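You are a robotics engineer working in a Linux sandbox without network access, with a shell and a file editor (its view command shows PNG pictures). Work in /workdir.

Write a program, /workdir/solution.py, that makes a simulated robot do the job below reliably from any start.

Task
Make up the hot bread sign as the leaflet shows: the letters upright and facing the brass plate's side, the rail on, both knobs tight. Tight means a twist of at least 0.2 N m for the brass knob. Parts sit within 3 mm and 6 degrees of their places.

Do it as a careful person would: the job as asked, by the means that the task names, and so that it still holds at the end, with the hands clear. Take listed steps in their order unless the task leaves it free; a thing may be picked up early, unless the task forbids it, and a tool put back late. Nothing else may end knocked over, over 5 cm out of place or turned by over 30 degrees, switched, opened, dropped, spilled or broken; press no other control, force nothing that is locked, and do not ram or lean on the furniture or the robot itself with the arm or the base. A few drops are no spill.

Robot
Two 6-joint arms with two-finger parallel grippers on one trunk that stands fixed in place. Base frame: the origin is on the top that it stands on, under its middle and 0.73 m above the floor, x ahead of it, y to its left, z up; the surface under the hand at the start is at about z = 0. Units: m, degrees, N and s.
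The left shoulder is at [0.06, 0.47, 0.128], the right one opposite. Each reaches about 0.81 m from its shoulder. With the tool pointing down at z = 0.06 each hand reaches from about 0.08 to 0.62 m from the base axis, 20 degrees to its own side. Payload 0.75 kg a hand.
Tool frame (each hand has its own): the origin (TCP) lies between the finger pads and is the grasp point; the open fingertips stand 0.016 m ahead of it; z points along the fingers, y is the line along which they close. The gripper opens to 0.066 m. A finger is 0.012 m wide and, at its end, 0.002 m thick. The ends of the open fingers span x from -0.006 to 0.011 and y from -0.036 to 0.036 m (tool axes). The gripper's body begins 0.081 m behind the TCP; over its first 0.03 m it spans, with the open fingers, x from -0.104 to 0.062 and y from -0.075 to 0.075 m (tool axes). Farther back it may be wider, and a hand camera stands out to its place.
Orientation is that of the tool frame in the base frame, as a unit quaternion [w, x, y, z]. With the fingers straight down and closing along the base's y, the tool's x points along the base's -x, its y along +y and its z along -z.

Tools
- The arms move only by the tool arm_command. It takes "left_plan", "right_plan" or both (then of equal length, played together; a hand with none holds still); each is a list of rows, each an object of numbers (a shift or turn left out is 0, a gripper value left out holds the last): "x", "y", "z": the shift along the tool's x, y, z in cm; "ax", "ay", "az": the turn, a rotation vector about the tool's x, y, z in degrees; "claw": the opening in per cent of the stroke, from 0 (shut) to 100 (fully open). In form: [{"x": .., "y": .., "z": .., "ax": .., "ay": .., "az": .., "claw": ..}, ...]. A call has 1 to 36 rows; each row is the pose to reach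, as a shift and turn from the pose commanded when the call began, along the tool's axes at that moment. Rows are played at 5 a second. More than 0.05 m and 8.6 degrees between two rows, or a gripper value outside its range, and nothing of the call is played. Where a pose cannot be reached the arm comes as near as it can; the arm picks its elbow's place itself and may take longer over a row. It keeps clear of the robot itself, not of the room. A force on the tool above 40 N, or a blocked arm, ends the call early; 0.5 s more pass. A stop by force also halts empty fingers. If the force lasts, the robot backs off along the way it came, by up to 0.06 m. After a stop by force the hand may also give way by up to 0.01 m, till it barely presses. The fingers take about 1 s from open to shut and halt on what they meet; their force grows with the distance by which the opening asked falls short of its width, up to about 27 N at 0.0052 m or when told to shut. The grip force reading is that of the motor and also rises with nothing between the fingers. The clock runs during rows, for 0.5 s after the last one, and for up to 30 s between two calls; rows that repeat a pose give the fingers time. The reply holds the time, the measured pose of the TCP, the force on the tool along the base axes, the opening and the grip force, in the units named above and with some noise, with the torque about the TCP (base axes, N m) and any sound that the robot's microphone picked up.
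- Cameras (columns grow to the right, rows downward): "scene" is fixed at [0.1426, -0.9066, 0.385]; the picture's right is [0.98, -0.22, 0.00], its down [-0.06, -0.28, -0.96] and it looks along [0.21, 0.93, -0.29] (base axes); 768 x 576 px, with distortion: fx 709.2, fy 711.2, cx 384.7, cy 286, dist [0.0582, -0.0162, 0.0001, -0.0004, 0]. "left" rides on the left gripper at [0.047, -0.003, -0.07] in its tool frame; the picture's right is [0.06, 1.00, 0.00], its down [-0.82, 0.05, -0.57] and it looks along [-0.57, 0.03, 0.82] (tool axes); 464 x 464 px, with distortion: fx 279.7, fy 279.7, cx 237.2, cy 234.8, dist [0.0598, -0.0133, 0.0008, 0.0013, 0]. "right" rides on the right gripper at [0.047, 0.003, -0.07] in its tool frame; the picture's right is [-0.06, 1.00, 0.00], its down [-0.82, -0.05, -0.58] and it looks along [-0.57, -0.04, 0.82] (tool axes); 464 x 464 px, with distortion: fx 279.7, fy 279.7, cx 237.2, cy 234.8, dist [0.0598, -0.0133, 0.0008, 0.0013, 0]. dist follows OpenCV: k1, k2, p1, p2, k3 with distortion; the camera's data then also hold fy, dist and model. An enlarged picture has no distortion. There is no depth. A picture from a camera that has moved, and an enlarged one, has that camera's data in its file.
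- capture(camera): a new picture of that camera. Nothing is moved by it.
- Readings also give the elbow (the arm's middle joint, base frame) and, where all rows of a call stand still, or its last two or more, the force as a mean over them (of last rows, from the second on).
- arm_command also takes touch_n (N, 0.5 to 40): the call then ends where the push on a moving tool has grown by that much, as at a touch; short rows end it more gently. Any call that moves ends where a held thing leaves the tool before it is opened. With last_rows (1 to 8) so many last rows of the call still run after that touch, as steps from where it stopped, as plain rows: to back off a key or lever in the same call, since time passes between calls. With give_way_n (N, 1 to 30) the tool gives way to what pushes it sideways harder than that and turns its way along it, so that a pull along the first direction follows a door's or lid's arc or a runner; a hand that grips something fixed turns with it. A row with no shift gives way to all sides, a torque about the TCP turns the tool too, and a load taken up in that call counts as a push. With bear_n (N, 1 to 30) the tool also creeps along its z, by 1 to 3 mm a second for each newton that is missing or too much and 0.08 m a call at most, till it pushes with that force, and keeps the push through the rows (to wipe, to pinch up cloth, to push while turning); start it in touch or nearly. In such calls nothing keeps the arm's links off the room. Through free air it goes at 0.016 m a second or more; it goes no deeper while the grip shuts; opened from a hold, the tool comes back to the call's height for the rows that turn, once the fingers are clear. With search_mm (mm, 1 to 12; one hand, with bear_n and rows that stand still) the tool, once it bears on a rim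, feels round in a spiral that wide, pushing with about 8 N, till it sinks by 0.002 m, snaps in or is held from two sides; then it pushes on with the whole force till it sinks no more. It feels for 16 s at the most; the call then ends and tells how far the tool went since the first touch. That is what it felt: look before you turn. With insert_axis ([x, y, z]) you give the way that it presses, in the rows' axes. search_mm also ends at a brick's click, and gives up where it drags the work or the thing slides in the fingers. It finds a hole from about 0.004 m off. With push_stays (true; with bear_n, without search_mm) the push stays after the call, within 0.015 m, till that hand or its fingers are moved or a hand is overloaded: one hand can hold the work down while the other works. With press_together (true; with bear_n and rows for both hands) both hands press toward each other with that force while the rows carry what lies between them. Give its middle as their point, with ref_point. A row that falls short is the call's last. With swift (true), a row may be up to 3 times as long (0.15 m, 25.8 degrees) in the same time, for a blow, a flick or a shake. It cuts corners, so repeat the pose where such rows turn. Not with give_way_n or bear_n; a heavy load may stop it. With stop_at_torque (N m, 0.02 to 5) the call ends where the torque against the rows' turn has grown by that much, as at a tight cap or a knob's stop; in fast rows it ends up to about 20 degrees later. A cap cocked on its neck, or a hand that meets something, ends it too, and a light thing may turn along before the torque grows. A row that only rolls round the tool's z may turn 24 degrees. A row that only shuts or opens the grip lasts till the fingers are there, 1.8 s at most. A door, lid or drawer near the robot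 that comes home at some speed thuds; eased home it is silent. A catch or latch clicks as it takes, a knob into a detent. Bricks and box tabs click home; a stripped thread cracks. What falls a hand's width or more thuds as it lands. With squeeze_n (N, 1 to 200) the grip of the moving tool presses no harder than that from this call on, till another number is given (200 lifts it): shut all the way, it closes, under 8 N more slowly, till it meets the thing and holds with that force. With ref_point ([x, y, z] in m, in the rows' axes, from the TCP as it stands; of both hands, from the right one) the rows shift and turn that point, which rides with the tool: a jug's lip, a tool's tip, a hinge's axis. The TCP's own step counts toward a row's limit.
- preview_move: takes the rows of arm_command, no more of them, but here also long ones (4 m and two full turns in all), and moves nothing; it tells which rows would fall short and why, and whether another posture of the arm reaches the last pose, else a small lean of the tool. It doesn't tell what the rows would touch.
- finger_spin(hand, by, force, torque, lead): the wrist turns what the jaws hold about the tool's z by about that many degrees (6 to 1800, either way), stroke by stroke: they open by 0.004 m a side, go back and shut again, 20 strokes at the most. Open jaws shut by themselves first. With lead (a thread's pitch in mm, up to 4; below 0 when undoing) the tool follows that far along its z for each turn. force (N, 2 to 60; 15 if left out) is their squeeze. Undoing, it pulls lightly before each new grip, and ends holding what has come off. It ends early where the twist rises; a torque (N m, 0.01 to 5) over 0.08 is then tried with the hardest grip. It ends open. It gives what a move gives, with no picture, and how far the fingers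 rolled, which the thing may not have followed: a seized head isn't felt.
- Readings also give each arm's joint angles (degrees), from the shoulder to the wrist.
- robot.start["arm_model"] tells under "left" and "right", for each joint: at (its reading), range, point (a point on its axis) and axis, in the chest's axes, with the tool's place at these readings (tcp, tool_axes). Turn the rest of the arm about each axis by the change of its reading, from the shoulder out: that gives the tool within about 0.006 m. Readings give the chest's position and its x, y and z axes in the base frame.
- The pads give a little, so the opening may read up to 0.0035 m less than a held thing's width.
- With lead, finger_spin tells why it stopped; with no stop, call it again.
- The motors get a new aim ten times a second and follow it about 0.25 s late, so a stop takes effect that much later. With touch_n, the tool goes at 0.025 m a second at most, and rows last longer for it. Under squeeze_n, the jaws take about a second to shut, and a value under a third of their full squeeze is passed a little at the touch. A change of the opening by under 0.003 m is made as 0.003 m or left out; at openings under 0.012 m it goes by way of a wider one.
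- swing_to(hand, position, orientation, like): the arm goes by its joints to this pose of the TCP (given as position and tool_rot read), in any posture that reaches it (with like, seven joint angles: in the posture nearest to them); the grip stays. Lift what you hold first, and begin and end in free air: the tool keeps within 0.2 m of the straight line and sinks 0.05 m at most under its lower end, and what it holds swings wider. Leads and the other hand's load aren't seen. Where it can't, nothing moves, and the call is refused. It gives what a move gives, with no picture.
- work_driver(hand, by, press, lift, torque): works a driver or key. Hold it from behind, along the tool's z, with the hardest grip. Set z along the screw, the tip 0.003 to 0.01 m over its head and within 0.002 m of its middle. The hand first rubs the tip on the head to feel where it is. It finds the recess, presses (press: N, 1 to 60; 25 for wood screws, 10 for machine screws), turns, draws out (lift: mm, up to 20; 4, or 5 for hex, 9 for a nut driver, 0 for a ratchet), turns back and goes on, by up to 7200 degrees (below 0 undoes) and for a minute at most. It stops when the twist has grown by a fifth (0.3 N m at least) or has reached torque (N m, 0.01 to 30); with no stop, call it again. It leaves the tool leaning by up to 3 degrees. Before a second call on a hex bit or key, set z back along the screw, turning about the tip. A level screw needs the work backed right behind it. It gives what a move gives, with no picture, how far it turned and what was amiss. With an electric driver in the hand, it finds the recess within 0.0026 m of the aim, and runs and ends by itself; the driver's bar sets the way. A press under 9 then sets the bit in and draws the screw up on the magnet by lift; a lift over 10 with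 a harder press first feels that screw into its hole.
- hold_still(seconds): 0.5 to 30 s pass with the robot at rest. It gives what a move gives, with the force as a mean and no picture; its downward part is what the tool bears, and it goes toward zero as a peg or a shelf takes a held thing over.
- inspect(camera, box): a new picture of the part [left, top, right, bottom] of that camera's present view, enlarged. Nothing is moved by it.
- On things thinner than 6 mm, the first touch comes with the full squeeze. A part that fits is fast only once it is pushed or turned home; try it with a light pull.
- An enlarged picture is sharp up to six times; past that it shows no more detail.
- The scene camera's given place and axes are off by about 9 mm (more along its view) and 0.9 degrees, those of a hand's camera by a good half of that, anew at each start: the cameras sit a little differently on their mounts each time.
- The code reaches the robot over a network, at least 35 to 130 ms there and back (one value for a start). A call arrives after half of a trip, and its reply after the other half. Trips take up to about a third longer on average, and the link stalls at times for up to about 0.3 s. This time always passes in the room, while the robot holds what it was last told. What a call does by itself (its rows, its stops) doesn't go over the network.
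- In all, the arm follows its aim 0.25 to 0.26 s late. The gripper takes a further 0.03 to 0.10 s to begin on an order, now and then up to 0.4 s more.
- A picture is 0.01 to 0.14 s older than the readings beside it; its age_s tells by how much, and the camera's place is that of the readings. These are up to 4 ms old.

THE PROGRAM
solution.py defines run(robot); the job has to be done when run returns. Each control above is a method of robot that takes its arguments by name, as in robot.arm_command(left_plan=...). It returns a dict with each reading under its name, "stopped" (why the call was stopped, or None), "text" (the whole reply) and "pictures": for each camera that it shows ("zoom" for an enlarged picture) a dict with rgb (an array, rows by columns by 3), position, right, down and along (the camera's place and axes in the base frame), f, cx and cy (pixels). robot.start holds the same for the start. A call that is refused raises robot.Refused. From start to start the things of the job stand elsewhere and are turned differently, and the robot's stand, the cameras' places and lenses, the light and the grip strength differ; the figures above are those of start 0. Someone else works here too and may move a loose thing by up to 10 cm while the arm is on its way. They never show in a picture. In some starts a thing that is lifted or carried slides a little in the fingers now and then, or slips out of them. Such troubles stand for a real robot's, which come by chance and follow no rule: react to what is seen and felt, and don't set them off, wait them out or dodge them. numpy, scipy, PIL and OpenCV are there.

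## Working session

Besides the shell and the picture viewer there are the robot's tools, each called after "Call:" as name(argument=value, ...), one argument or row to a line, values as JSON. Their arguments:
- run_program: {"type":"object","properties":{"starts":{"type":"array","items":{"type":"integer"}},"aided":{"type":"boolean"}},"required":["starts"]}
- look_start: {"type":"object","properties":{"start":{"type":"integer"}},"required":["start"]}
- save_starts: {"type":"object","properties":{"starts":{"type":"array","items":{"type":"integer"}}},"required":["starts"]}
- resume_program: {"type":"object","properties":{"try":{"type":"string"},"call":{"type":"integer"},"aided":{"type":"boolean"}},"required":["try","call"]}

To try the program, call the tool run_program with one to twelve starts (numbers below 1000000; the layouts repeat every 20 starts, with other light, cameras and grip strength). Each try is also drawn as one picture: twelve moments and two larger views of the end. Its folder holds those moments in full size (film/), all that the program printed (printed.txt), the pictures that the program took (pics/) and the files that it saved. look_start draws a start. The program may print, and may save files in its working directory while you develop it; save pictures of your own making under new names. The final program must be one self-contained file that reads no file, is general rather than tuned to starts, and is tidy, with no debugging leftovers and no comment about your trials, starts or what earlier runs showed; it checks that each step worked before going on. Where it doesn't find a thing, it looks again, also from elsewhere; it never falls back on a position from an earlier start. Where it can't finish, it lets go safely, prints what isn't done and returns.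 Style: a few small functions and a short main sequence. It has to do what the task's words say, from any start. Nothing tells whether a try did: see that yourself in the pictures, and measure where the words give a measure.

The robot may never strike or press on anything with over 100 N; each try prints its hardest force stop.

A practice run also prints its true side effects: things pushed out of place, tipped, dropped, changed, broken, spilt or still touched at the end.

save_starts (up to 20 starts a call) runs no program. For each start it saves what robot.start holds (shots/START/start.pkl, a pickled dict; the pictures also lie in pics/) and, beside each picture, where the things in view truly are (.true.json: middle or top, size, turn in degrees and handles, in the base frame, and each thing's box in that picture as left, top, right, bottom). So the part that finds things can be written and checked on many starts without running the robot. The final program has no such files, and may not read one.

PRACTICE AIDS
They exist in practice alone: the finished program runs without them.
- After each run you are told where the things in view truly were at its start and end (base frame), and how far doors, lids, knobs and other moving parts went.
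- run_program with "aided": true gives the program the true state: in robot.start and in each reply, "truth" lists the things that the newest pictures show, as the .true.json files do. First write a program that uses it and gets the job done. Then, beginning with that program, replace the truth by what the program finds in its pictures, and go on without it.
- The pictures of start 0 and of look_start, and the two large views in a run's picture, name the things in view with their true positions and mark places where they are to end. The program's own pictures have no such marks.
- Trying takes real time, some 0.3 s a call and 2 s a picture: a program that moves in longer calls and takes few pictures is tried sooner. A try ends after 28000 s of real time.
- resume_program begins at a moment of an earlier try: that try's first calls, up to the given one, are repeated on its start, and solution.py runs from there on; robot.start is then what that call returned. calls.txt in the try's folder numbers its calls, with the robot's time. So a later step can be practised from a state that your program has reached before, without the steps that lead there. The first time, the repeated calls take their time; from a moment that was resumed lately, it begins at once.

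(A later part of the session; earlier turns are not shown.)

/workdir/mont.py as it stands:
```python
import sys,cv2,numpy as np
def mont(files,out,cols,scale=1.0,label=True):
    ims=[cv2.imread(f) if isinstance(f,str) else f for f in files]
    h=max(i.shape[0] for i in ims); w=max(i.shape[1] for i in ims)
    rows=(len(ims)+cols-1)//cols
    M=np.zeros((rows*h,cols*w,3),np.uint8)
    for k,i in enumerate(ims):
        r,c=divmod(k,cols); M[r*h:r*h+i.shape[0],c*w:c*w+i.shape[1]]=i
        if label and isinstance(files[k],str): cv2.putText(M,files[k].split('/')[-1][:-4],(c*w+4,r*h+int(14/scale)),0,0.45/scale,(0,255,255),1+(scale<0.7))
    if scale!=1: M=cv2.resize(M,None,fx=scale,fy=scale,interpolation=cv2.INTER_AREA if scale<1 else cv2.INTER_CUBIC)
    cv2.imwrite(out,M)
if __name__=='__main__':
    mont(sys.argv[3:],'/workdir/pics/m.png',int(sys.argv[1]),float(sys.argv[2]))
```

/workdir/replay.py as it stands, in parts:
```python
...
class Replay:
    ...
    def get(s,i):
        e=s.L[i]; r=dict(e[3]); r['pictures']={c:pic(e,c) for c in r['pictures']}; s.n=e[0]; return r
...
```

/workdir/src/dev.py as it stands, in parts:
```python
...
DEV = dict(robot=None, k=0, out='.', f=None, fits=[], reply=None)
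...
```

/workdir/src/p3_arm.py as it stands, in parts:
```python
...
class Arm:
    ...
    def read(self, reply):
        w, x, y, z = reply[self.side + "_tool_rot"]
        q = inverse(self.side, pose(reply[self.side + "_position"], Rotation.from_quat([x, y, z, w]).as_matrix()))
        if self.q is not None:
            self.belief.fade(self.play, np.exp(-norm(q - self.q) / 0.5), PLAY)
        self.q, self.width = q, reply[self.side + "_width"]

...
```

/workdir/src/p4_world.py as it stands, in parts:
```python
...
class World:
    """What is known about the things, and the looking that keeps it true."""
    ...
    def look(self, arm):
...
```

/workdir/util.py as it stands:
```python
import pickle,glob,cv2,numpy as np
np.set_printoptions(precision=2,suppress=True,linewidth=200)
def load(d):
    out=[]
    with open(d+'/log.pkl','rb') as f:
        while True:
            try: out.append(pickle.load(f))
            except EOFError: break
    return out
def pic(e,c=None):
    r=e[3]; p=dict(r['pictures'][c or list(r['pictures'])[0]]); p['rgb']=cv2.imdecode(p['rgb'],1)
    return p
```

Call:
run_program(
  starts=[41,43,44,45,46,49,50,51,52,54,56,57],
  aided=true,
)

```text
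start 41: the program ran to its end; ended at 60 s after 40 calls; force stops 0; side effects: none; picture: runs/016_start41/film.png
truly, at the start (base frame, m): sign base middle [0.266, 0.045, 0.048], turned -74.0 degrees; letter e tile middle [0.357, 0.423, 0.035], turned -90.0 degrees; letter q tile middle [0.357, 0.377, 0.035], turned -90.0 degrees; letter t tile middle [0.417, 0.423, 0.055], turned -90.0 degrees; letter n tile middle [0.417, 0.377, 0.055], turned -90.0 degrees; letter u tile middle [0.18, -0.256, 0.035], turned -81.0 degrees; letter p tile middle [0.187, -0.302, 0.035], turned -81.0 degrees; letter o tile middle [0.239, -0.247, 0.055], turned -81.0 degrees; letter e tile middle [0.246, -0.293, 0.055], turned -81.0 degrees; accented letter a tile middle [0.253, -0.338, 0.055], turned -81.0 degrees; sign rail middle [0.436, 0.031, 0.026], turned -99.0 degrees; brass knob middle [0.181, 0.416, 0.013], turned 164.0 degrees; brass knob middle [0.512, -0.254, 0.013], turned -27.0 degrees; rail rest middle [0.436, 0.031, 0.009], turned -99.0 degrees; letter block middle [0.217, -0.297, 0.018], turned -81.0 degrees; letter r tile middle [0.194, -0.347, 0.035], turned -81.0 degrees
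truly, at the end (base frame, m): sign base middle [0.266, 0.045, 0.048], turned -74.0 degrees; letter e tile middle [0.357, 0.423, 0.035], turned -90.0 degrees; letter q tile middle [0.357, 0.377, 0.035], turned -90.0 degrees; letter t tile middle [0.417, 0.423, 0.055], turned -90.0 degrees; letter n tile middle [0.417, 0.377, 0.055], turned -90.0 degrees; letter u tile middle [0.18, -0.256, 0.035], turned -81.0 degrees; letter p tile middle [0.187, -0.302, 0.035], turned -81.0 degrees; letter o tile middle [0.239, -0.247, 0.055], turned -81.0 degrees; letter e tile middle [0.246, -0.293, 0.055], turned -81.0 degrees; accented letter a tile middle [0.253, -0.338, 0.055], turned -81.0 degrees; sign rail middle [0.436, 0.031, 0.026], turned -99.0 degrees; brass knob middle [0.181, 0.416, 0.013], turned 164.0 degrees; brass knob middle [0.512, -0.254, 0.013], turned -27.0 degrees; letter r tile middle [0.194, -0.347, 0.035], turned -81.0 degrees; letter a tile middle [0.357, 0.331, 0.035], turned -90.0 degrees; letter f tile middle [0.417, 0.331, 0.055], turned -90.0 degrees

start 43: the program ran to its end; ended at 60 s after 40 calls; force stops 0; side effects: none; picture: runs/016_start43/film.png
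truly, at the start (base frame, m): sign base middle [0.232, 0.102, 0.048], turned -92.0 degrees; letter e tile middle [0.238, 0.479, 0.035], turned -93.0 degrees; letter q tile middle [0.235, 0.433, 0.035], turned -93.0 degrees; letter t tile middle [0.298, 0.476, 0.055], turned -93.0 degrees; letter n tile middle [0.295, 0.43, 0.055], turned -93.0 degrees; letter u tile middle [0.188, -0.16, 0.035], turned -99.0 degrees; letter p tile middle [0.181, -0.206, 0.035], turned -99.0 degrees; letter o tile middle [0.247, -0.17, 0.055], turned -99.0 degrees; letter e tile middle [0.24, -0.215, 0.055], turned -99.0 degrees; accented letter a tile middle [0.232, -0.261, 0.055], turned -99.0 degrees; sign rail middle [0.379, 0.06, 0.026], turned -80.0 degrees; brass knob middle [0.401, 0.536, 0.013], turned -167.0 degrees; brass knob middle [0.382, -0.205, 0.013], turned 154.0 degrees; rail rest middle [0.379, 0.06, 0.009], turned -80.0 degrees; letter block middle [0.211, -0.211, 0.018], turned -99.0 degrees; leaflet middle [0.588, 0.193, 0.133], turned -81.0 degrees
truly, at the end (base frame, m): sign base middle [0.232, 0.102, 0.048], turned -92.0 degrees; letter e tile middle [0.238, 0.479, 0.035], turned -93.0 degrees; letter q tile middle [0.235, 0.433, 0.035], turned -93.0 degrees; letter t tile middle [0.298, 0.476, 0.055], turned -93.0 degrees; letter n tile middle [0.295, 0.43, 0.055], turned -93.0 degrees; letter u tile middle [0.188, -0.16, 0.035], turned -99.0 degrees; letter p tile middle [0.181, -0.206, 0.035], turned -99.0 degrees; accented letter a tile middle [0.232, -0.261, 0.055], turned -99.0 degrees; sign rail middle [0.379, 0.06, 0.026], turned -80.0 degrees; brass knob middle [0.401, 0.536, 0.013], turned -167.0 degrees; brass knob middle [0.382, -0.205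, 0.013], turned 154.0 degrees; letter f tile middle [0.293, 0.384, 0.055], turned -93.0 degrees; letter a tile middle [0.233, 0.387, 0.035], turned -93.0 degrees; letter block middle [0.266, 0.432, 0.018], turned -93.0 degrees; letter r tile middle [0.173, -0.251, 0.035], turned -99.0 degrees; letter block middle [0.211, -0.211, 0.018], turned -99.0 degrees

start 44: the program ran to its end; ended at 60 s after 40 calls; force stops 0; side effects: none; picture: runs/016_start44/film.png
truly, at the start (base frame, m): sign base middle [0.232, -0.029, 0.048], turned 73.0 degrees; letter e tile middle [0.285, 0.371, 0.035], turned -71.0 degrees; letter q tile middle [0.3, 0.328, 0.035], turned -71.0 degrees; letter t tile middle [0.341, 0.391, 0.055], turned -71.0 degrees; letter n tile middle [0.357, 0.348, 0.055], turned -71.0 degrees; letter u tile middle [0.249, -0.339, 0.035], turned -58.0 degrees; letter p tile middle [0.273, -0.378, 0.035], turned -58.0 degrees; letter o tile middle [0.299, -0.307, 0.055], turned -58.0 degrees; letter e tile middle [0.324, -0.346, 0.055], turned -58.0 degrees; accented letter a tile middle [0.348, -0.385, 0.055], turned -58.0 degrees; sign rail middle [0.421, 0.023, 0.026], turned -89.0 degrees; brass knob middle [0.498, -0.085, 0.013], turned -80.0 degrees; brass knob middle [0.54, -0.297, 0.013], turned -136.0 degrees; letter block middle [0.299, -0.362, 0.018], turned -58.0 degrees; letter r tile middle [0.298, -0.417, 0.035], turned -58.0 degrees; rail rest middle [0.421, 0.023, 0.009], turned -89.0 degrees
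truly, at the end (base frame, m): sign base middle [0.232, -0.029, 0.048], turned 73.0 degrees; letter e tile middle [0.285, 0.371, 0.035], turned -71.0 degrees; letter q tile middle [0.3, 0.328, 0.035], turned -71.0 degrees; letter t tile middle [0.341, 0.391, 0.055], turned -71.0 degrees; letter n tile middle [0.357, 0.348, 0.055], turned -71.0 degrees; letter u tile middle [0.249, -0.339, 0.035], turned -58.0 degrees; letter p tile middle [0.273, -0.378, 0.035], turned -58.0 degrees; letter o tile middle [0.299, -0.307, 0.055], turned -58.0 degrees; letter e tile middle [0.324, -0.346, 0.055], turned -58.0 degrees; accented letter a tile middle [0.348, -0.385, 0.055], turned -58.0 degrees; sign rail middle [0.421, 0.023, 0.026], turned -89.0 degrees; brass knob middle [0.498, -0.085, 0.013], turned -80.0 degrees; brass knob middle [0.54, -0.297, 0.013], turned -136.0 degrees; letter r tile middle [0.298, -0.417, 0.035], turned -58.0 degrees; letter block middle [0.299, -0.362, 0.018], turned -58.0 degrees; letter f tile middle [0.372, 0.305, 0.055], turned -71.0 degrees

start 45: the program ran to its end; ended at 61 s after 40 calls; force stops 0; side effects: none; picture: runs/016_start45/film.png
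truly, at the start (base frame, m): sign base middle [0.302, -0.02, 0.048], turned -88.0 degrees; letter e tile middle [0.307, 0.395, 0.035], turned -87.0 degrees; letter q tile middle [0.309, 0.349, 0.035], turned -87.0 degrees; letter t tile middle [0.367, 0.398, 0.055], turned -87.0 degrees; letter n tile middle [0.369, 0.352, 0.055], turned -87.0 degrees; letter u tile middle [0.326, -0.305, 0.035], turned -88.0 degrees; letter p tile middle [0.327, -0.351, 0.035], turned -88.0 degrees; letter o tile middle [0.386, -0.302, 0.055], turned -88.0 degrees; letter e tile middle [0.387, -0.348, 0.055], turned -88.0 degrees; accented letter a tile middle [0.389, -0.394, 0.055], turned -88.0 degrees; sign rail middle [0.403, 0.016, 0.026], turned -95.0 degrees; brass knob middle [0.463, 0.296, 0.013], turned 24.0 degrees; rail rest middle [0.422, 0.028, 0.009], turned -86.0 degrees; letter f tile middle [0.372, 0.306, 0.055], turned -87.0 degrees; letter a tile middle [0.312, 0.303, 0.035], turned -87.0 degrees; letter block middle [0.358, -0.349, 0.018], turned -88.0 degrees
truly, at the end (base frame, m): sign base middle [0.302, -0.02, 0.048], turned -88.0 degrees; letter e tile middle [0.307, 0.395, 0.035], turned -87.0 degrees; letter q tile middle [0.309, 0.349, 0.035], turned -87.0 degrees; letter t tile middle [0.367, 0.398, 0.055], turned -87.0 degrees; letter n tile middle [0.369, 0.352, 0.055], turned -87.0 degrees; letter u tile middle [0.326, -0.305, 0.035], turned -88.0 degrees; letter p tile middle [0.327, -0.351, 0.035], turned -88.0 degrees; letter o tile middle [0.386, -0.302, 0.055], turned -88.0 degrees; letter e tile middle [0.387, -0.348, 0.055], turned -88.0 degrees; accented letter a tile middle [0.389, -0.394, 0.055], turned -88.0 degrees; sign rail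 middle [0.403, 0.016, 0.026], turned -95.0 degrees; brass knob middle [0.463, 0.296, 0.013], turned 24.0 degrees; brass knob middle [0.177, -0.189, 0.013], turned -74.0 degrees; letter r tile middle [0.329, -0.397, 0.035], turned -88.0 degrees; letter f tile middle [0.372, 0.306, 0.055], turned -87.0 degrees; letter a tile middle [0.312, 0.303, 0.035], turned -87.0 degrees

start 46: the program ran to its end; ended at 57 s after 40 calls; force stops 0; side effects: none; picture: runs/016_start46/film.png
truly, at the start (base frame, m): sign base middle [0.331, -0.004, 0.048], turned -91.0 degrees; letter e tile middle [0.213, 0.376, 0.035], turned -74.0 degrees; letter q tile middle [0.226, 0.332, 0.035], turned -74.0 degrees; letter t tile middle [0.271, 0.393, 0.055], turned -74.0 degrees; letter n tile middle [0.284, 0.349, 0.055], turned -74.0 degrees; letter u tile middle [0.22, -0.342, 0.035], turned -104.0 degrees; letter p tile middle [0.209, -0.387, 0.035], turned -104.0 degrees; letter o tile middle [0.278, -0.357, 0.055], turned -104.0 degrees; letter e tile middle [0.267, -0.402, 0.055], turned -104.0 degrees; accented letter a tile middle [0.256, -0.446, 0.055], turned -104.0 degrees; sign rail middle [0.429, -0.025, 0.026], turned -87.0 degrees; brass knob middle [0.143, -0.003, 0.013], turned -7.0 degrees; brass knob middle [0.45, -0.362, 0.013], turned -107.0 degrees; rail rest middle [0.429, -0.025, 0.009], turned -87.0 degrees; letter block middle [0.238, -0.394, 0.018], turned -104.0 degrees; letter r tile middle [0.198, -0.432, 0.035], turned -104.0 degrees
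truly, at the end (base frame, m): sign base middle [0.331, -0.004, 0.048], turned -91.0 degrees; letter e tile middle [0.213, 0.376, 0.035], turned -74.0 degrees; letter q tile middle [0.226, 0.332, 0.035], turned -74.0 degrees; letter t tile middle [0.271, 0.393, 0.055], turned -74.0 degrees; letter n tile middle [0.284, 0.349, 0.055], turned -74.0 degrees; letter u tile middle [0.22, -0.342, 0.035], turned -104.0 degrees; letter p tile middle [0.209, -0.387, 0.035], turned -104.0 degrees; letter o tile middle [0.278, -0.357, 0.055], turned -104.0 degrees; letter e tile middle [0.267, -0.402, 0.055], turned -104.0 degrees; accented letter a tile middle [0.256, -0.446, 0.055], turned -104.0 degrees; sign rail middle [0.429, -0.025, 0.026], turned -87.0 degrees; brass knob middle [0.143, -0.003, 0.013], turned -7.0 degrees; brass knob middle [0.45, -0.362, 0.013], turned -107.0 degrees; letter r tile middle [0.198, -0.432, 0.035], turned -104.0 degrees; letter block middle [0.238, -0.394, 0.018], turned -104.0 degrees; letter f tile middle [0.297, 0.304, 0.055], turned -74.0 degrees

start 49: the program ran to its end; ended at 56 s after 40 calls; force stops 0; side effects: none; picture: runs/016_start49/film.png
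truly, at the start (base frame, m): sign base middle [0.202, -0.068, 0.048], turned -92.0 degrees; letter e tile middle [0.34, 0.402, 0.035], turned -118.0 degrees; letter q tile middle [0.318, 0.361, 0.035], turned -118.0 degrees; letter t tile middle [0.392, 0.373, 0.055], turned -118.0 degrees; letter n tile middle [0.371, 0.333, 0.055], turned -118.0 degrees; letter u tile middle [0.361, -0.306, 0.035], turned -85.0 degrees; letter p tile middle [0.365, -0.352, 0.035], turned -85.0 degrees; letter o tile middle [0.421, -0.301, 0.055], turned -85.0 degrees; letter e tile middle [0.424, -0.347, 0.055], turned -85.0 degrees; accented letter a tile middle [0.428, -0.393, 0.055], turned -85.0 degrees; sign rail middle [0.376, 0.029, 0.026], turned -67.0 degrees; brass knob middle [0.107, 0.297, 0.013], turned 139.0 degrees; brass knob middle [0.4, -0.209, 0.013], turned -95.0 degrees; letter r tile middle [0.368, -0.398, 0.035], turned -85.0 degrees; letter block middle [0.395, -0.35, 0.018], turned -85.0 degrees; letter block middle [0.345, 0.347, 0.018], turned -118.0 degrees
truly, at the end (base frame, m): sign base middle [0.202, -0.068, 0.048], turned -92.0 degrees; letter e tile middle [0.34, 0.402, 0.035], turned -118.0 degrees; letter q tile middle [0.318, 0.361, 0.035], turned -118.0 degrees; letter t tile middle [0.392, 0.373, 0.055], turned -118.0 degrees; letter n tile middle [0.371, 0.333, 0.055], turned -118.0 degrees; letter u tile middle [0.361, -0.306, 0.035], turned -85.0 degrees; letter p tile middle [0.365, -0.352, 0.035], turned -85.0 degrees; letter o tile middle [0.421, -0.301, 0.055], turned -85.0 degrees; letter e tile middle [0.424, -0.347, 0.055], turned -85.0 degrees; accented letter a tile middle [0.428, -0.393, 0.055], turned -85.0 degrees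; sign rail middle [0.376, 0.029, 0.026], turned -67.0 degrees; brass knob middle [0.107, 0.297, 0.013], turned 139.0 degrees; brass knob middle [0.4, -0.209, 0.013], turned -95.0 degrees; letter r tile middle [0.368, -0.398, 0.035], turned -85.0 degrees; letter a tile middle [0.296, 0.321, 0.035], turned -118.0 degrees; letter f tile middle [0.349, 0.292, 0.055], turned -118.0 degrees

start 50: the program ran to its end; ended at 60 s after 40 calls; force stops 0; side effects: none; picture: runs/016_start50/film.png
truly, at the start (base frame, m): sign base middle [0.21, 0.089, 0.048], turned 85.0 degrees; letter e tile middle [0.231, 0.483, 0.035], turned -106.0 degrees; letter q tile middle [0.219, 0.439, 0.035], turned -106.0 degrees; letter t tile middle [0.289, 0.467, 0.055], turned -106.0 degrees; letter n tile middle [0.277, 0.423, 0.055], turned -106.0 degrees; letter u tile middle [0.107, -0.211, 0.035], turned -103.0 degrees; letter p tile middle [0.097, -0.256, 0.035], turned -103.0 degrees; letter o tile middle [0.165, -0.225, 0.055], turned -103.0 degrees; letter e tile middle [0.155, -0.27, 0.055], turned -103.0 degrees; accented letter a tile middle [0.145, -0.315, 0.055], turned -103.0 degrees; sign rail middle [0.415, 0.058, 0.013], turned -95.0 degrees; brass knob middle [0.369, 0.38, 0.013], turned -139.0 degrees; brass knob middle [0.253, -0.33, 0.013], turned 149.0 degrees; rail rest middle [0.346, 0.068, 0.009], turned -89.0 degrees; leaflet middle [0.555, 0.131, 0.133], turned -88.0 degrees; letter block middle [0.126, -0.263, 0.018], turned -103.0 degrees
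truly, at the end (base frame, m): sign base middle [0.21, 0.089, 0.048], turned 85.0 degrees; letter e tile middle [0.231, 0.483, 0.035], turned -106.0 degrees; letter q tile middle [0.219, 0.439, 0.035], turned -106.0 degrees; letter t tile middle [0.289, 0.467, 0.055], turned -106.0 degrees; letter n tile middle [0.277, 0.423, 0.055], turned -106.0 degrees; letter u tile middle [0.107, -0.211, 0.035], turned -103.0 degrees; letter p tile middle [0.097, -0.256, 0.035], turned -103.0 degrees; letter o tile middle [0.165, -0.225, 0.055], turned -103.0 degrees; letter e tile middle [0.155, -0.27, 0.055], turned -103.0 degrees; accented letter a tile middle [0.145, -0.315, 0.055], turned -103.0 degrees; sign rail middle [0.415, 0.058, 0.013], turned -95.0 degrees; brass knob middle [0.369, 0.38, 0.013], turned -139.0 degrees; brass knob middle [0.253, -0.33, 0.013], turned 149.0 degrees; letter f tile middle [0.264, 0.378, 0.055], turned -106.0 degrees; letter a tile middle [0.206, 0.394, 0.035], turned -106.0 degrees; letter block middle [0.248, 0.43, 0.018], turned -106.0 degrees

start 51: the program ran to its end; ended at 58 s after 40 calls; force stops 0; side effects: none; picture: runs/016_start51/film.png
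truly, at the start (base frame, m): sign base middle [0.227, 0.121, 0.048], turned -87.0 degrees; letter e tile middle [0.215, 0.541, 0.035], turned -79.0 degrees; letter q tile middle [0.224, 0.496, 0.035], turned -79.0 degrees; letter t tile middle [0.274, 0.553, 0.055], turned -79.0 degrees; letter n tile middle [0.283, 0.507, 0.055], turned -79.0 degrees; letter u tile middle [0.194, -0.157, 0.035], turned -100.0 degrees; letter p tile middle [0.186, -0.202, 0.035], turned -100.0 degrees; letter o tile middle [0.253, -0.167, 0.055], turned -100.0 degrees; letter e tile middle [0.245, -0.212, 0.055], turned -100.0 degrees; accented letter a tile middle [0.237, -0.258, 0.055], turned -100.0 degrees; sign rail middle [0.351, 0.103, 0.026], turned 94.0 degrees; brass knob middle [0.001, 0.143, 0.013], turned -117.0 degrees; brass knob middle [0.357, -0.248, 0.013], turned 91.0 degrees; letter block middle [0.216, -0.207, 0.018], turned -100.0 degrees; rail rest middle [0.358, 0.122, 0.009], turned -86.0 degrees; leaflet middle [0.54, 0.02, 0.133], turned -96.0 degrees
truly, at the end (base frame, m): sign base middle [0.227, 0.121, 0.048], turned -87.0 degrees; letter e tile middle [0.215, 0.541, 0.035], turned -79.0 degrees; letter q tile middle [0.224, 0.496, 0.035], turned -79.0 degrees; letter t tile middle [0.274, 0.553, 0.055], turned -79.0 degrees; letter n tile middle [0.283, 0.507, 0.055], turned -79.0 degrees; letter u tile middle [0.194, -0.157, 0.035], turned -100.0 degrees; letter p tile middle [0.186, -0.202, 0.035], turned -100.0 degrees; letter o tile middle [0.253, -0.167, 0.055], turned -100.0 degrees; letter e tile middle [0.245, -0.212, 0.055], turned -100.0 degrees; accented letter a tile middle [0.237, -0.258, 0.055], turned -100.0 degrees; sign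 rail middle [0.351, 0.103, 0.026], turned 94.0 degrees; brass knob middle [0.001, 0.143, 0.013], turned -117.0 degrees; brass knob middle [0.357, -0.248, 0.013], turned 91.0 degrees; letter f tile middle [0.292, 0.462, 0.055], turned -79.0 degrees; letter a tile middle [0.233, 0.451, 0.035], turned -79.0 degrees; letter block middle [0.254, 0.502, 0.018], turned -79.0 degrees

start 52: the program ran to its end; ended at 58 s after 40 calls; force stops 0; side effects: none; picture: runs/016_start52/film.png
truly, at the start (base frame, m): sign base middle [0.276, -0.008, 0.048], turned -89.0 degrees; letter e tile middle [0.204, 0.417, 0.035], turned -74.0 degrees; letter q tile middle [0.217, 0.373, 0.035], turned -74.0 degrees; letter t tile middle [0.262, 0.434, 0.055], turned -74.0 degrees; letter n tile middle [0.274, 0.39, 0.055], turned -74.0 degrees; letter o tile middle [0.27, -0.317, 0.055], turned -88.0 degrees; letter e tile middle [0.272, -0.362, 0.055], turned -88.0 degrees; accented letter a tile middle [0.274, -0.408, 0.055], turned -88.0 degrees; sign rail middle [0.172, -0.028, 0.008], turned 89.0 degrees; brass knob middle [0.357, 0.268, 0.013], turned -25.0 degrees; brass knob middle [0.495, -0.268, 0.013], turned -13.0 degrees; rail rest middle [0.38, 0.02, 0.009], turned -90.0 degrees; leaflet middle [0.532, 0.034, 0.133], turned -91.0 degrees; letter block middle [0.243, -0.364, 0.018], turned -88.0 degrees; letter f tile middle [0.287, 0.345, 0.055], turned -74.0 degrees; letter a tile middle [0.229, 0.329, 0.035], turned -74.0 degrees
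truly, at the end (base frame, m): sign base middle [0.276, -0.008, 0.048], turned -89.0 degrees; letter e tile middle [0.204, 0.417, 0.035], turned -74.0 degrees; letter q tile middle [0.217, 0.373, 0.035], turned -74.0 degrees; letter t tile middle [0.262, 0.434, 0.055], turned -74.0 degrees; letter n tile middle [0.274, 0.39, 0.055], turned -74.0 degrees; letter u tile middle [0.21, -0.319, 0.035], turned -88.0 degrees; letter p tile middle [0.212, -0.365, 0.035], turned -88.0 degrees; letter o tile middle [0.27, -0.317, 0.055], turned -88.0 degrees; letter e tile middle [0.272, -0.362, 0.055], turned -88.0 degrees; accented letter a tile middle [0.274, -0.408, 0.055], turned -88.0 degrees; sign rail middle [0.172, -0.028, 0.008], turned 89.0 degrees; brass knob middle [0.357, 0.268, 0.013], turned -25.0 degrees; brass knob middle [0.495, -0.268, 0.013], turned -13.0 degrees; letter r tile middle [0.214, -0.411, 0.035], turned -88.0 degrees; letter f tile middle [0.287, 0.345, 0.055], turned -74.0 degrees; letter block middle [0.246, 0.381, 0.018], turned -74.0 degrees

start 54: the program ran to its end; ended at 56 s after 40 calls; force stops 0; side effects: none; picture: runs/016_start54/film.png
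truly, at the start (base frame, m): sign base middle [0.293, -0.024, 0.048], turned -90.0 degrees; letter e tile middle [0.256, 0.34, 0.035], turned -55.0 degrees; letter q tile middle [0.283, 0.302, 0.035], turned -55.0 degrees; letter t tile middle [0.305, 0.374, 0.055], turned -55.0 degrees; letter n tile middle [0.332, 0.337, 0.055], turned -55.0 degrees; letter u tile middle [0.226, -0.368, 0.035], turned -86.0 degrees; letter p tile middle [0.23, -0.414, 0.035], turned -86.0 degrees; letter o tile middle [0.286, -0.364, 0.055], turned -86.0 degrees; letter e tile middle [0.29, -0.41, 0.055], turned -86.0 degrees; accented letter a tile middle [0.293, -0.456, 0.055], turned -86.0 degrees; sign rail middle [0.509, 0.044, 0.008], turned -91.0 degrees; brass knob middle [0.573, 0.262, 0.013], turned 131.0 degrees; brass knob middle [0.365, -0.111, 0.013], turned -90.0 degrees; letter f tile middle [0.358, 0.299, 0.055], turned -55.0 degrees; letter block middle [0.308, 0.32, 0.018], turned -55.0 degrees; letter a tile middle [0.309, 0.265, 0.035], turned -55.0 degrees
truly, at the end (base frame, m): sign base middle [0.293, -0.024, 0.048], turned -90.0 degrees; letter e tile middle [0.256, 0.34, 0.035], turned -55.0 degrees; letter q tile middle [0.283, 0.302, 0.035], turned -55.0 degrees; letter t tile middle [0.305, 0.374, 0.055], turned -55.0 degrees; letter n tile middle [0.332, 0.337, 0.055], turned -55.0 degrees; letter u tile middle [0.226, -0.368, 0.035], turned -86.0 degrees; letter p tile middle [0.23, -0.414, 0.035], turned -86.0 degrees; letter o tile middle [0.286, -0.364, 0.055], turned -86.0 degrees; letter e tile middle [0.29, -0.41, 0.055], turned -86.0 degrees; accented letter a tile middle [0.293, -0.456, 0.055], turned -86.0 degrees; sign rail middle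 [0.509, 0.044, 0.008], turned -91.0 degrees; brass knob middle [0.573, 0.262, 0.013], turned 131.0 degrees; brass knob middle [0.365, -0.111, 0.013], turned -90.0 degrees; letter r tile middle [0.233, -0.46, 0.035], turned -86.0 degrees; letter block middle [0.26, -0.412, 0.018], turned -86.0 degrees; letter f tile middle [0.358, 0.299, 0.055], turned -55.0 degrees

start 56: the program ran to its end; ended at 58 s after 40 calls; force stops 0; side effects: none; picture: runs/016_start56/film.png
truly, at the start (base frame, m): sign base middle [0.215, 0.05, 0.048], turned 72.0 degrees; letter e tile middle [0.377, 0.428, 0.035], turned -77.0 degrees; letter q tile middle [0.387, 0.383, 0.035], turned -77.0 degrees; letter t tile middle [0.435, 0.442, 0.055], turned -77.0 degrees; letter n tile middle [0.446, 0.397, 0.055], turned -77.0 degrees; letter u tile middle [0.257, -0.235, 0.035], turned -104.0 degrees; letter p tile middle [0.246, -0.279, 0.035], turned -104.0 degrees; letter o tile middle [0.315, -0.249, 0.055], turned -104.0 degrees; letter e tile middle [0.304, -0.294, 0.055], turned -104.0 degrees; accented letter a tile middle [0.293, -0.338, 0.055], turned -104.0 degrees; sign rail middle [0.419, 0.039, 0.026], turned -93.0 degrees; brass knob middle [0.185, 0.37, 0.013], turned 18.0 degrees; brass knob middle [0.574, -0.258, 0.013], turned -48.0 degrees; rail rest middle [0.419, 0.039, 0.009], turned -93.0 degrees; letter block middle [0.275, -0.287, 0.018], turned -104.0 degrees; letter r tile middle [0.235, -0.324, 0.035], turned -104.0 degrees
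truly, at the end (base frame, m): sign base middle [0.215, 0.05, 0.048], turned 72.0 degrees; letter e tile middle [0.377, 0.428, 0.035], turned -77.0 degrees; letter q tile middle [0.387, 0.383, 0.035], turned -77.0 degrees; letter t tile middle [0.435, 0.442, 0.055], turned -77.0 degrees; letter n tile middle [0.446, 0.397, 0.055], turned -77.0 degrees; letter u tile middle [0.257, -0.235, 0.035], turned -104.0 degrees; letter p tile middle [0.246, -0.279, 0.035], turned -104.0 degrees; letter o tile middle [0.315, -0.249, 0.055], turned -104.0 degrees; letter e tile middle [0.304, -0.294, 0.055], turned -104.0 degrees; accented letter a tile middle [0.293, -0.338, 0.055], turned -104.0 degrees; sign rail middle [0.419, 0.039, 0.026], turned -93.0 degrees; brass knob middle [0.185, 0.37, 0.013], turned 18.0 degrees; brass knob middle [0.574, -0.258, 0.013], turned -48.0 degrees; letter r tile middle [0.235, -0.324, 0.035], turned -104.0 degrees; letter a tile middle [0.398, 0.338, 0.035], turned -77.0 degrees; letter f tile middle [0.456, 0.352, 0.055], turned -77.0 degrees

start 57: the program ran to its end; ended at 57 s after 40 calls; force stops 0; side effects: none; picture: runs/016_start57/film.png
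truly, at the start (base frame, m): sign base middle [0.203, 0.032, 0.048], turned -83.0 degrees; letter e tile middle [0.212, 0.414, 0.035], turned -105.0 degrees; letter q tile middle [0.201, 0.37, 0.035], turned -105.0 degrees; letter t tile middle [0.271, 0.399, 0.055], turned -105.0 degrees; letter n tile middle [0.259, 0.354, 0.055], turned -105.0 degrees; letter u tile middle [0.146, -0.256, 0.035], turned -78.0 degrees; letter p tile middle [0.156, -0.301, 0.035], turned -78.0 degrees; letter o tile middle [0.205, -0.244, 0.055], turned -78.0 degrees; letter e tile middle [0.215, -0.288, 0.055], turned -78.0 degrees; accented letter a tile middle [0.224, -0.333, 0.055], turned -78.0 degrees; sign rail middle [0.34, 0.044, 0.008], turned 86.0 degrees; brass knob middle [0.513, 0.404, 0.013], turned 160.0 degrees; brass knob middle [0.522, -0.35, 0.013], turned -44.0 degrees; rail rest middle [0.392, 0.076, 0.009], turned -94.0 degrees; letter r tile middle [0.166, -0.346, 0.035], turned -78.0 degrees; letter block middle [0.186, -0.295, 0.018], turned -78.0 degrees
truly, at the end (base frame, m): sign base middle [0.203, 0.032, 0.048], turned -83.0 degrees; letter e tile middle [0.212, 0.414, 0.035], turned -105.0 degrees; letter q tile middle [0.201, 0.37, 0.035], turned -105.0 degrees; letter t tile middle [0.271, 0.399, 0.055], turned -105.0 degrees; letter n tile middle [0.259, 0.354, 0.055], turned -105.0 degrees; letter u tile middle [0.146, -0.256, 0.035], turned -78.0 degrees; letter p tile middle [0.156, -0.301, 0.035], turned -78.0 degrees; letter o tile middle [0.205, -0.244, 0.055], turned -78.0 degrees; letter e tile middle [0.215, -0.288, 0.055], turned -78.0 degrees; accented letter a tile middle [0.224, -0.333, 0.055], turned -78.0 degrees; sign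 rail middle [0.34, 0.044, 0.008], turned 86.0 degrees; brass knob middle [0.513, 0.404, 0.013], turned 160.0 degrees; brass knob middle [0.522, -0.35, 0.013], turned -44.0 degrees; letter f tile middle [0.247, 0.31, 0.055], turned -105.0 degrees; letter block middle [0.23, 0.362, 0.018], turned -105.0 degrees; letter r tile middle [0.166, -0.346, 0.035], turned -78.0 degrees
```

```bash
cd /workdir; tail -qn1 runs/016_*/dev.txt; du -sh runs; df -h . | tail -1
```

```text
40 END real 40 cpu 1
40 END real 40 cpu 1
40 END real 38 cpu 1
40 END real 40 cpu 1
40 END real 38 cpu 1
40 END real 38 cpu 1
40 END real 41 cpu 1
40 END real 39 cpu 1
40 END real 42 cpu 1
40 END real 38 cpu 1
40 END real 38 cpu 1
40 END real 38 cpu 1
450M	runs
/dev/vda        252G  1.9G   80G   3% /
```

```bash
cd /workdir && stat -c '%y %n' runs/016_*/dev.txt | cut -c12-19 | tr '\n' ' '; python3 mont.py 6 0.56 $(ls runs/016_start50/pics/*t.png | tail -n +3)
```

```text
09:16:36 09:16:36 09:16:45 09:16:36 09:16:45 09:16:24 09:16:28 09:16:36 09:16:28 09:16:24 09:16:45 09:16:46 
```

View /workdir/pics/m.png

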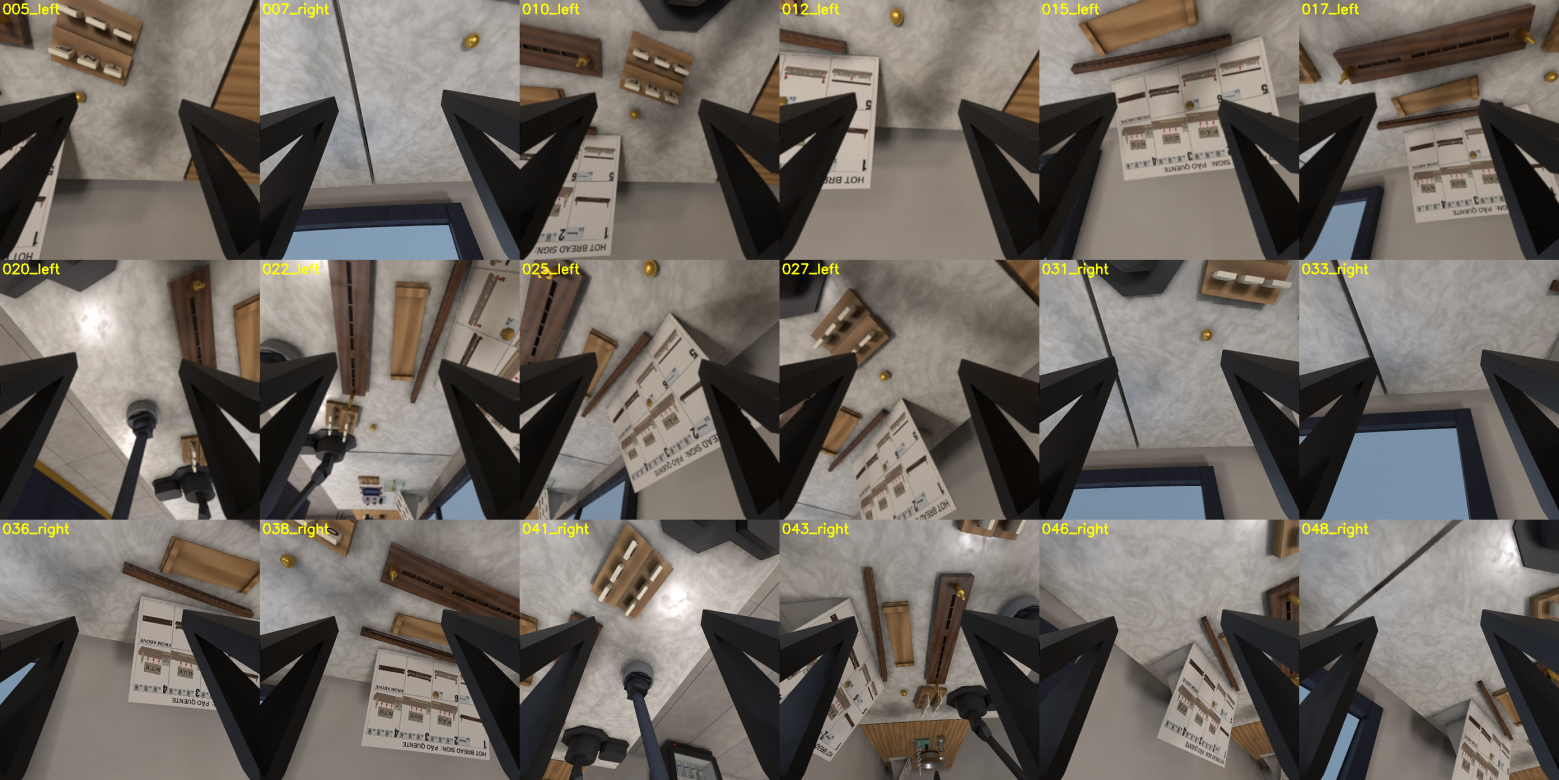

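```bash
cd /workdir && cat > data.py <<'E'
import sys,glob,json
from replay import *
def truths(d):
    seen={}
    n=int(d.rstrip('/').split('start')[1])%20
    L=[t for e in load(d) for t in e[3].get('truth',[])]
    for t in L: seen[t['name'],round(t['centre'][0],2),round(t['centre'][1],2)]=t
    return lambda name: sorted([t for k,t in seen.items() if k[0]==name],key=lambda t:-t['centre'][1])
def views(m,d):
    """yields world, view for each capture of a survey run"""
    os.makedirs('/tmp/rp',exist_ok=True)
    R=Replay(d); m.DEV.update(out='/tmp/rp',f=None,robot=R); w=m.World(R); yield w,None
    for i,e in enumerate(R.L):
        if 'left_width' in e[3]:
            for a in w.rig.arms: a.read(e[3])
        elif e[1]=='capture':
            R.i=i-1; yield w,w.look(w.rig.arms[e[2]['camera']=='right'])
E
python3 - <<'E'
import cv2,numpy as np
from mont import mont
def c(f,x0,y0,x1,y1,k):
    im=cv2.imread(f)[y0:y1,x0:x1]; return cv2.resize((255*(im/255)**.6).astype(np.uint8),None,fx=k,fy=k,interpolation=cv2.INTER_CUBIC)
import glob
a=sorted(glob.glob('runs/016_start54/pics/*left.png')); b=sorted(glob.glob('runs/016_start50/pics/*left.png'))
mont([c(a[4],0,0,464,200,3),c(b[4],0,0,464,150,3)],'pics/m.png',1)
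E
python3 -c "
from data import *
g=truths('runs/016_start50')
for n in ('rail rest','sign rail','leaflet','letter block'): print(g(n))"
```

```text
[{'name': 'rail rest', 'centre': [0.346, 0.068, 0.009], 'size': [0.26, 0.07, 0.018], 'yaw': -89.0, 'tilt': 0, 'foot_top_z': [0.0, 0.018]}]
[{'name': 'sign rail', 'centre': [0.415, 0.058, 0.013], 'size': [0.416, 0.026, 0.016], 'yaw': -95.0, 'tilt': 90, 'foot_top_z': [0.0, 0.026]}]
[{'name': 'leaflet', 'centre': [0.555, 0.131, 0.133], 'size': [0.42, 0.193, 0.265], 'yaw': -88.0, 'tilt': 0, 'foot_top_z': [0.0, 0.265]}]
[{'name': 'letter block', 'centre': [0.248, 0.43, 0.018], 'size': [0.148, 0.12, 0.036], 'yaw': -106.0, 'tilt': 0, 'foot_top_z': [0.0, 0.036]}, {'name': 'letter block', 'centre': [0.126, -0.263, 0.018], 'size': [0.148, 0.12, 0.036], 'yaw': -103.0, 'tilt': 0, 'foot_top_z': [0.0, 0.036]}]
```

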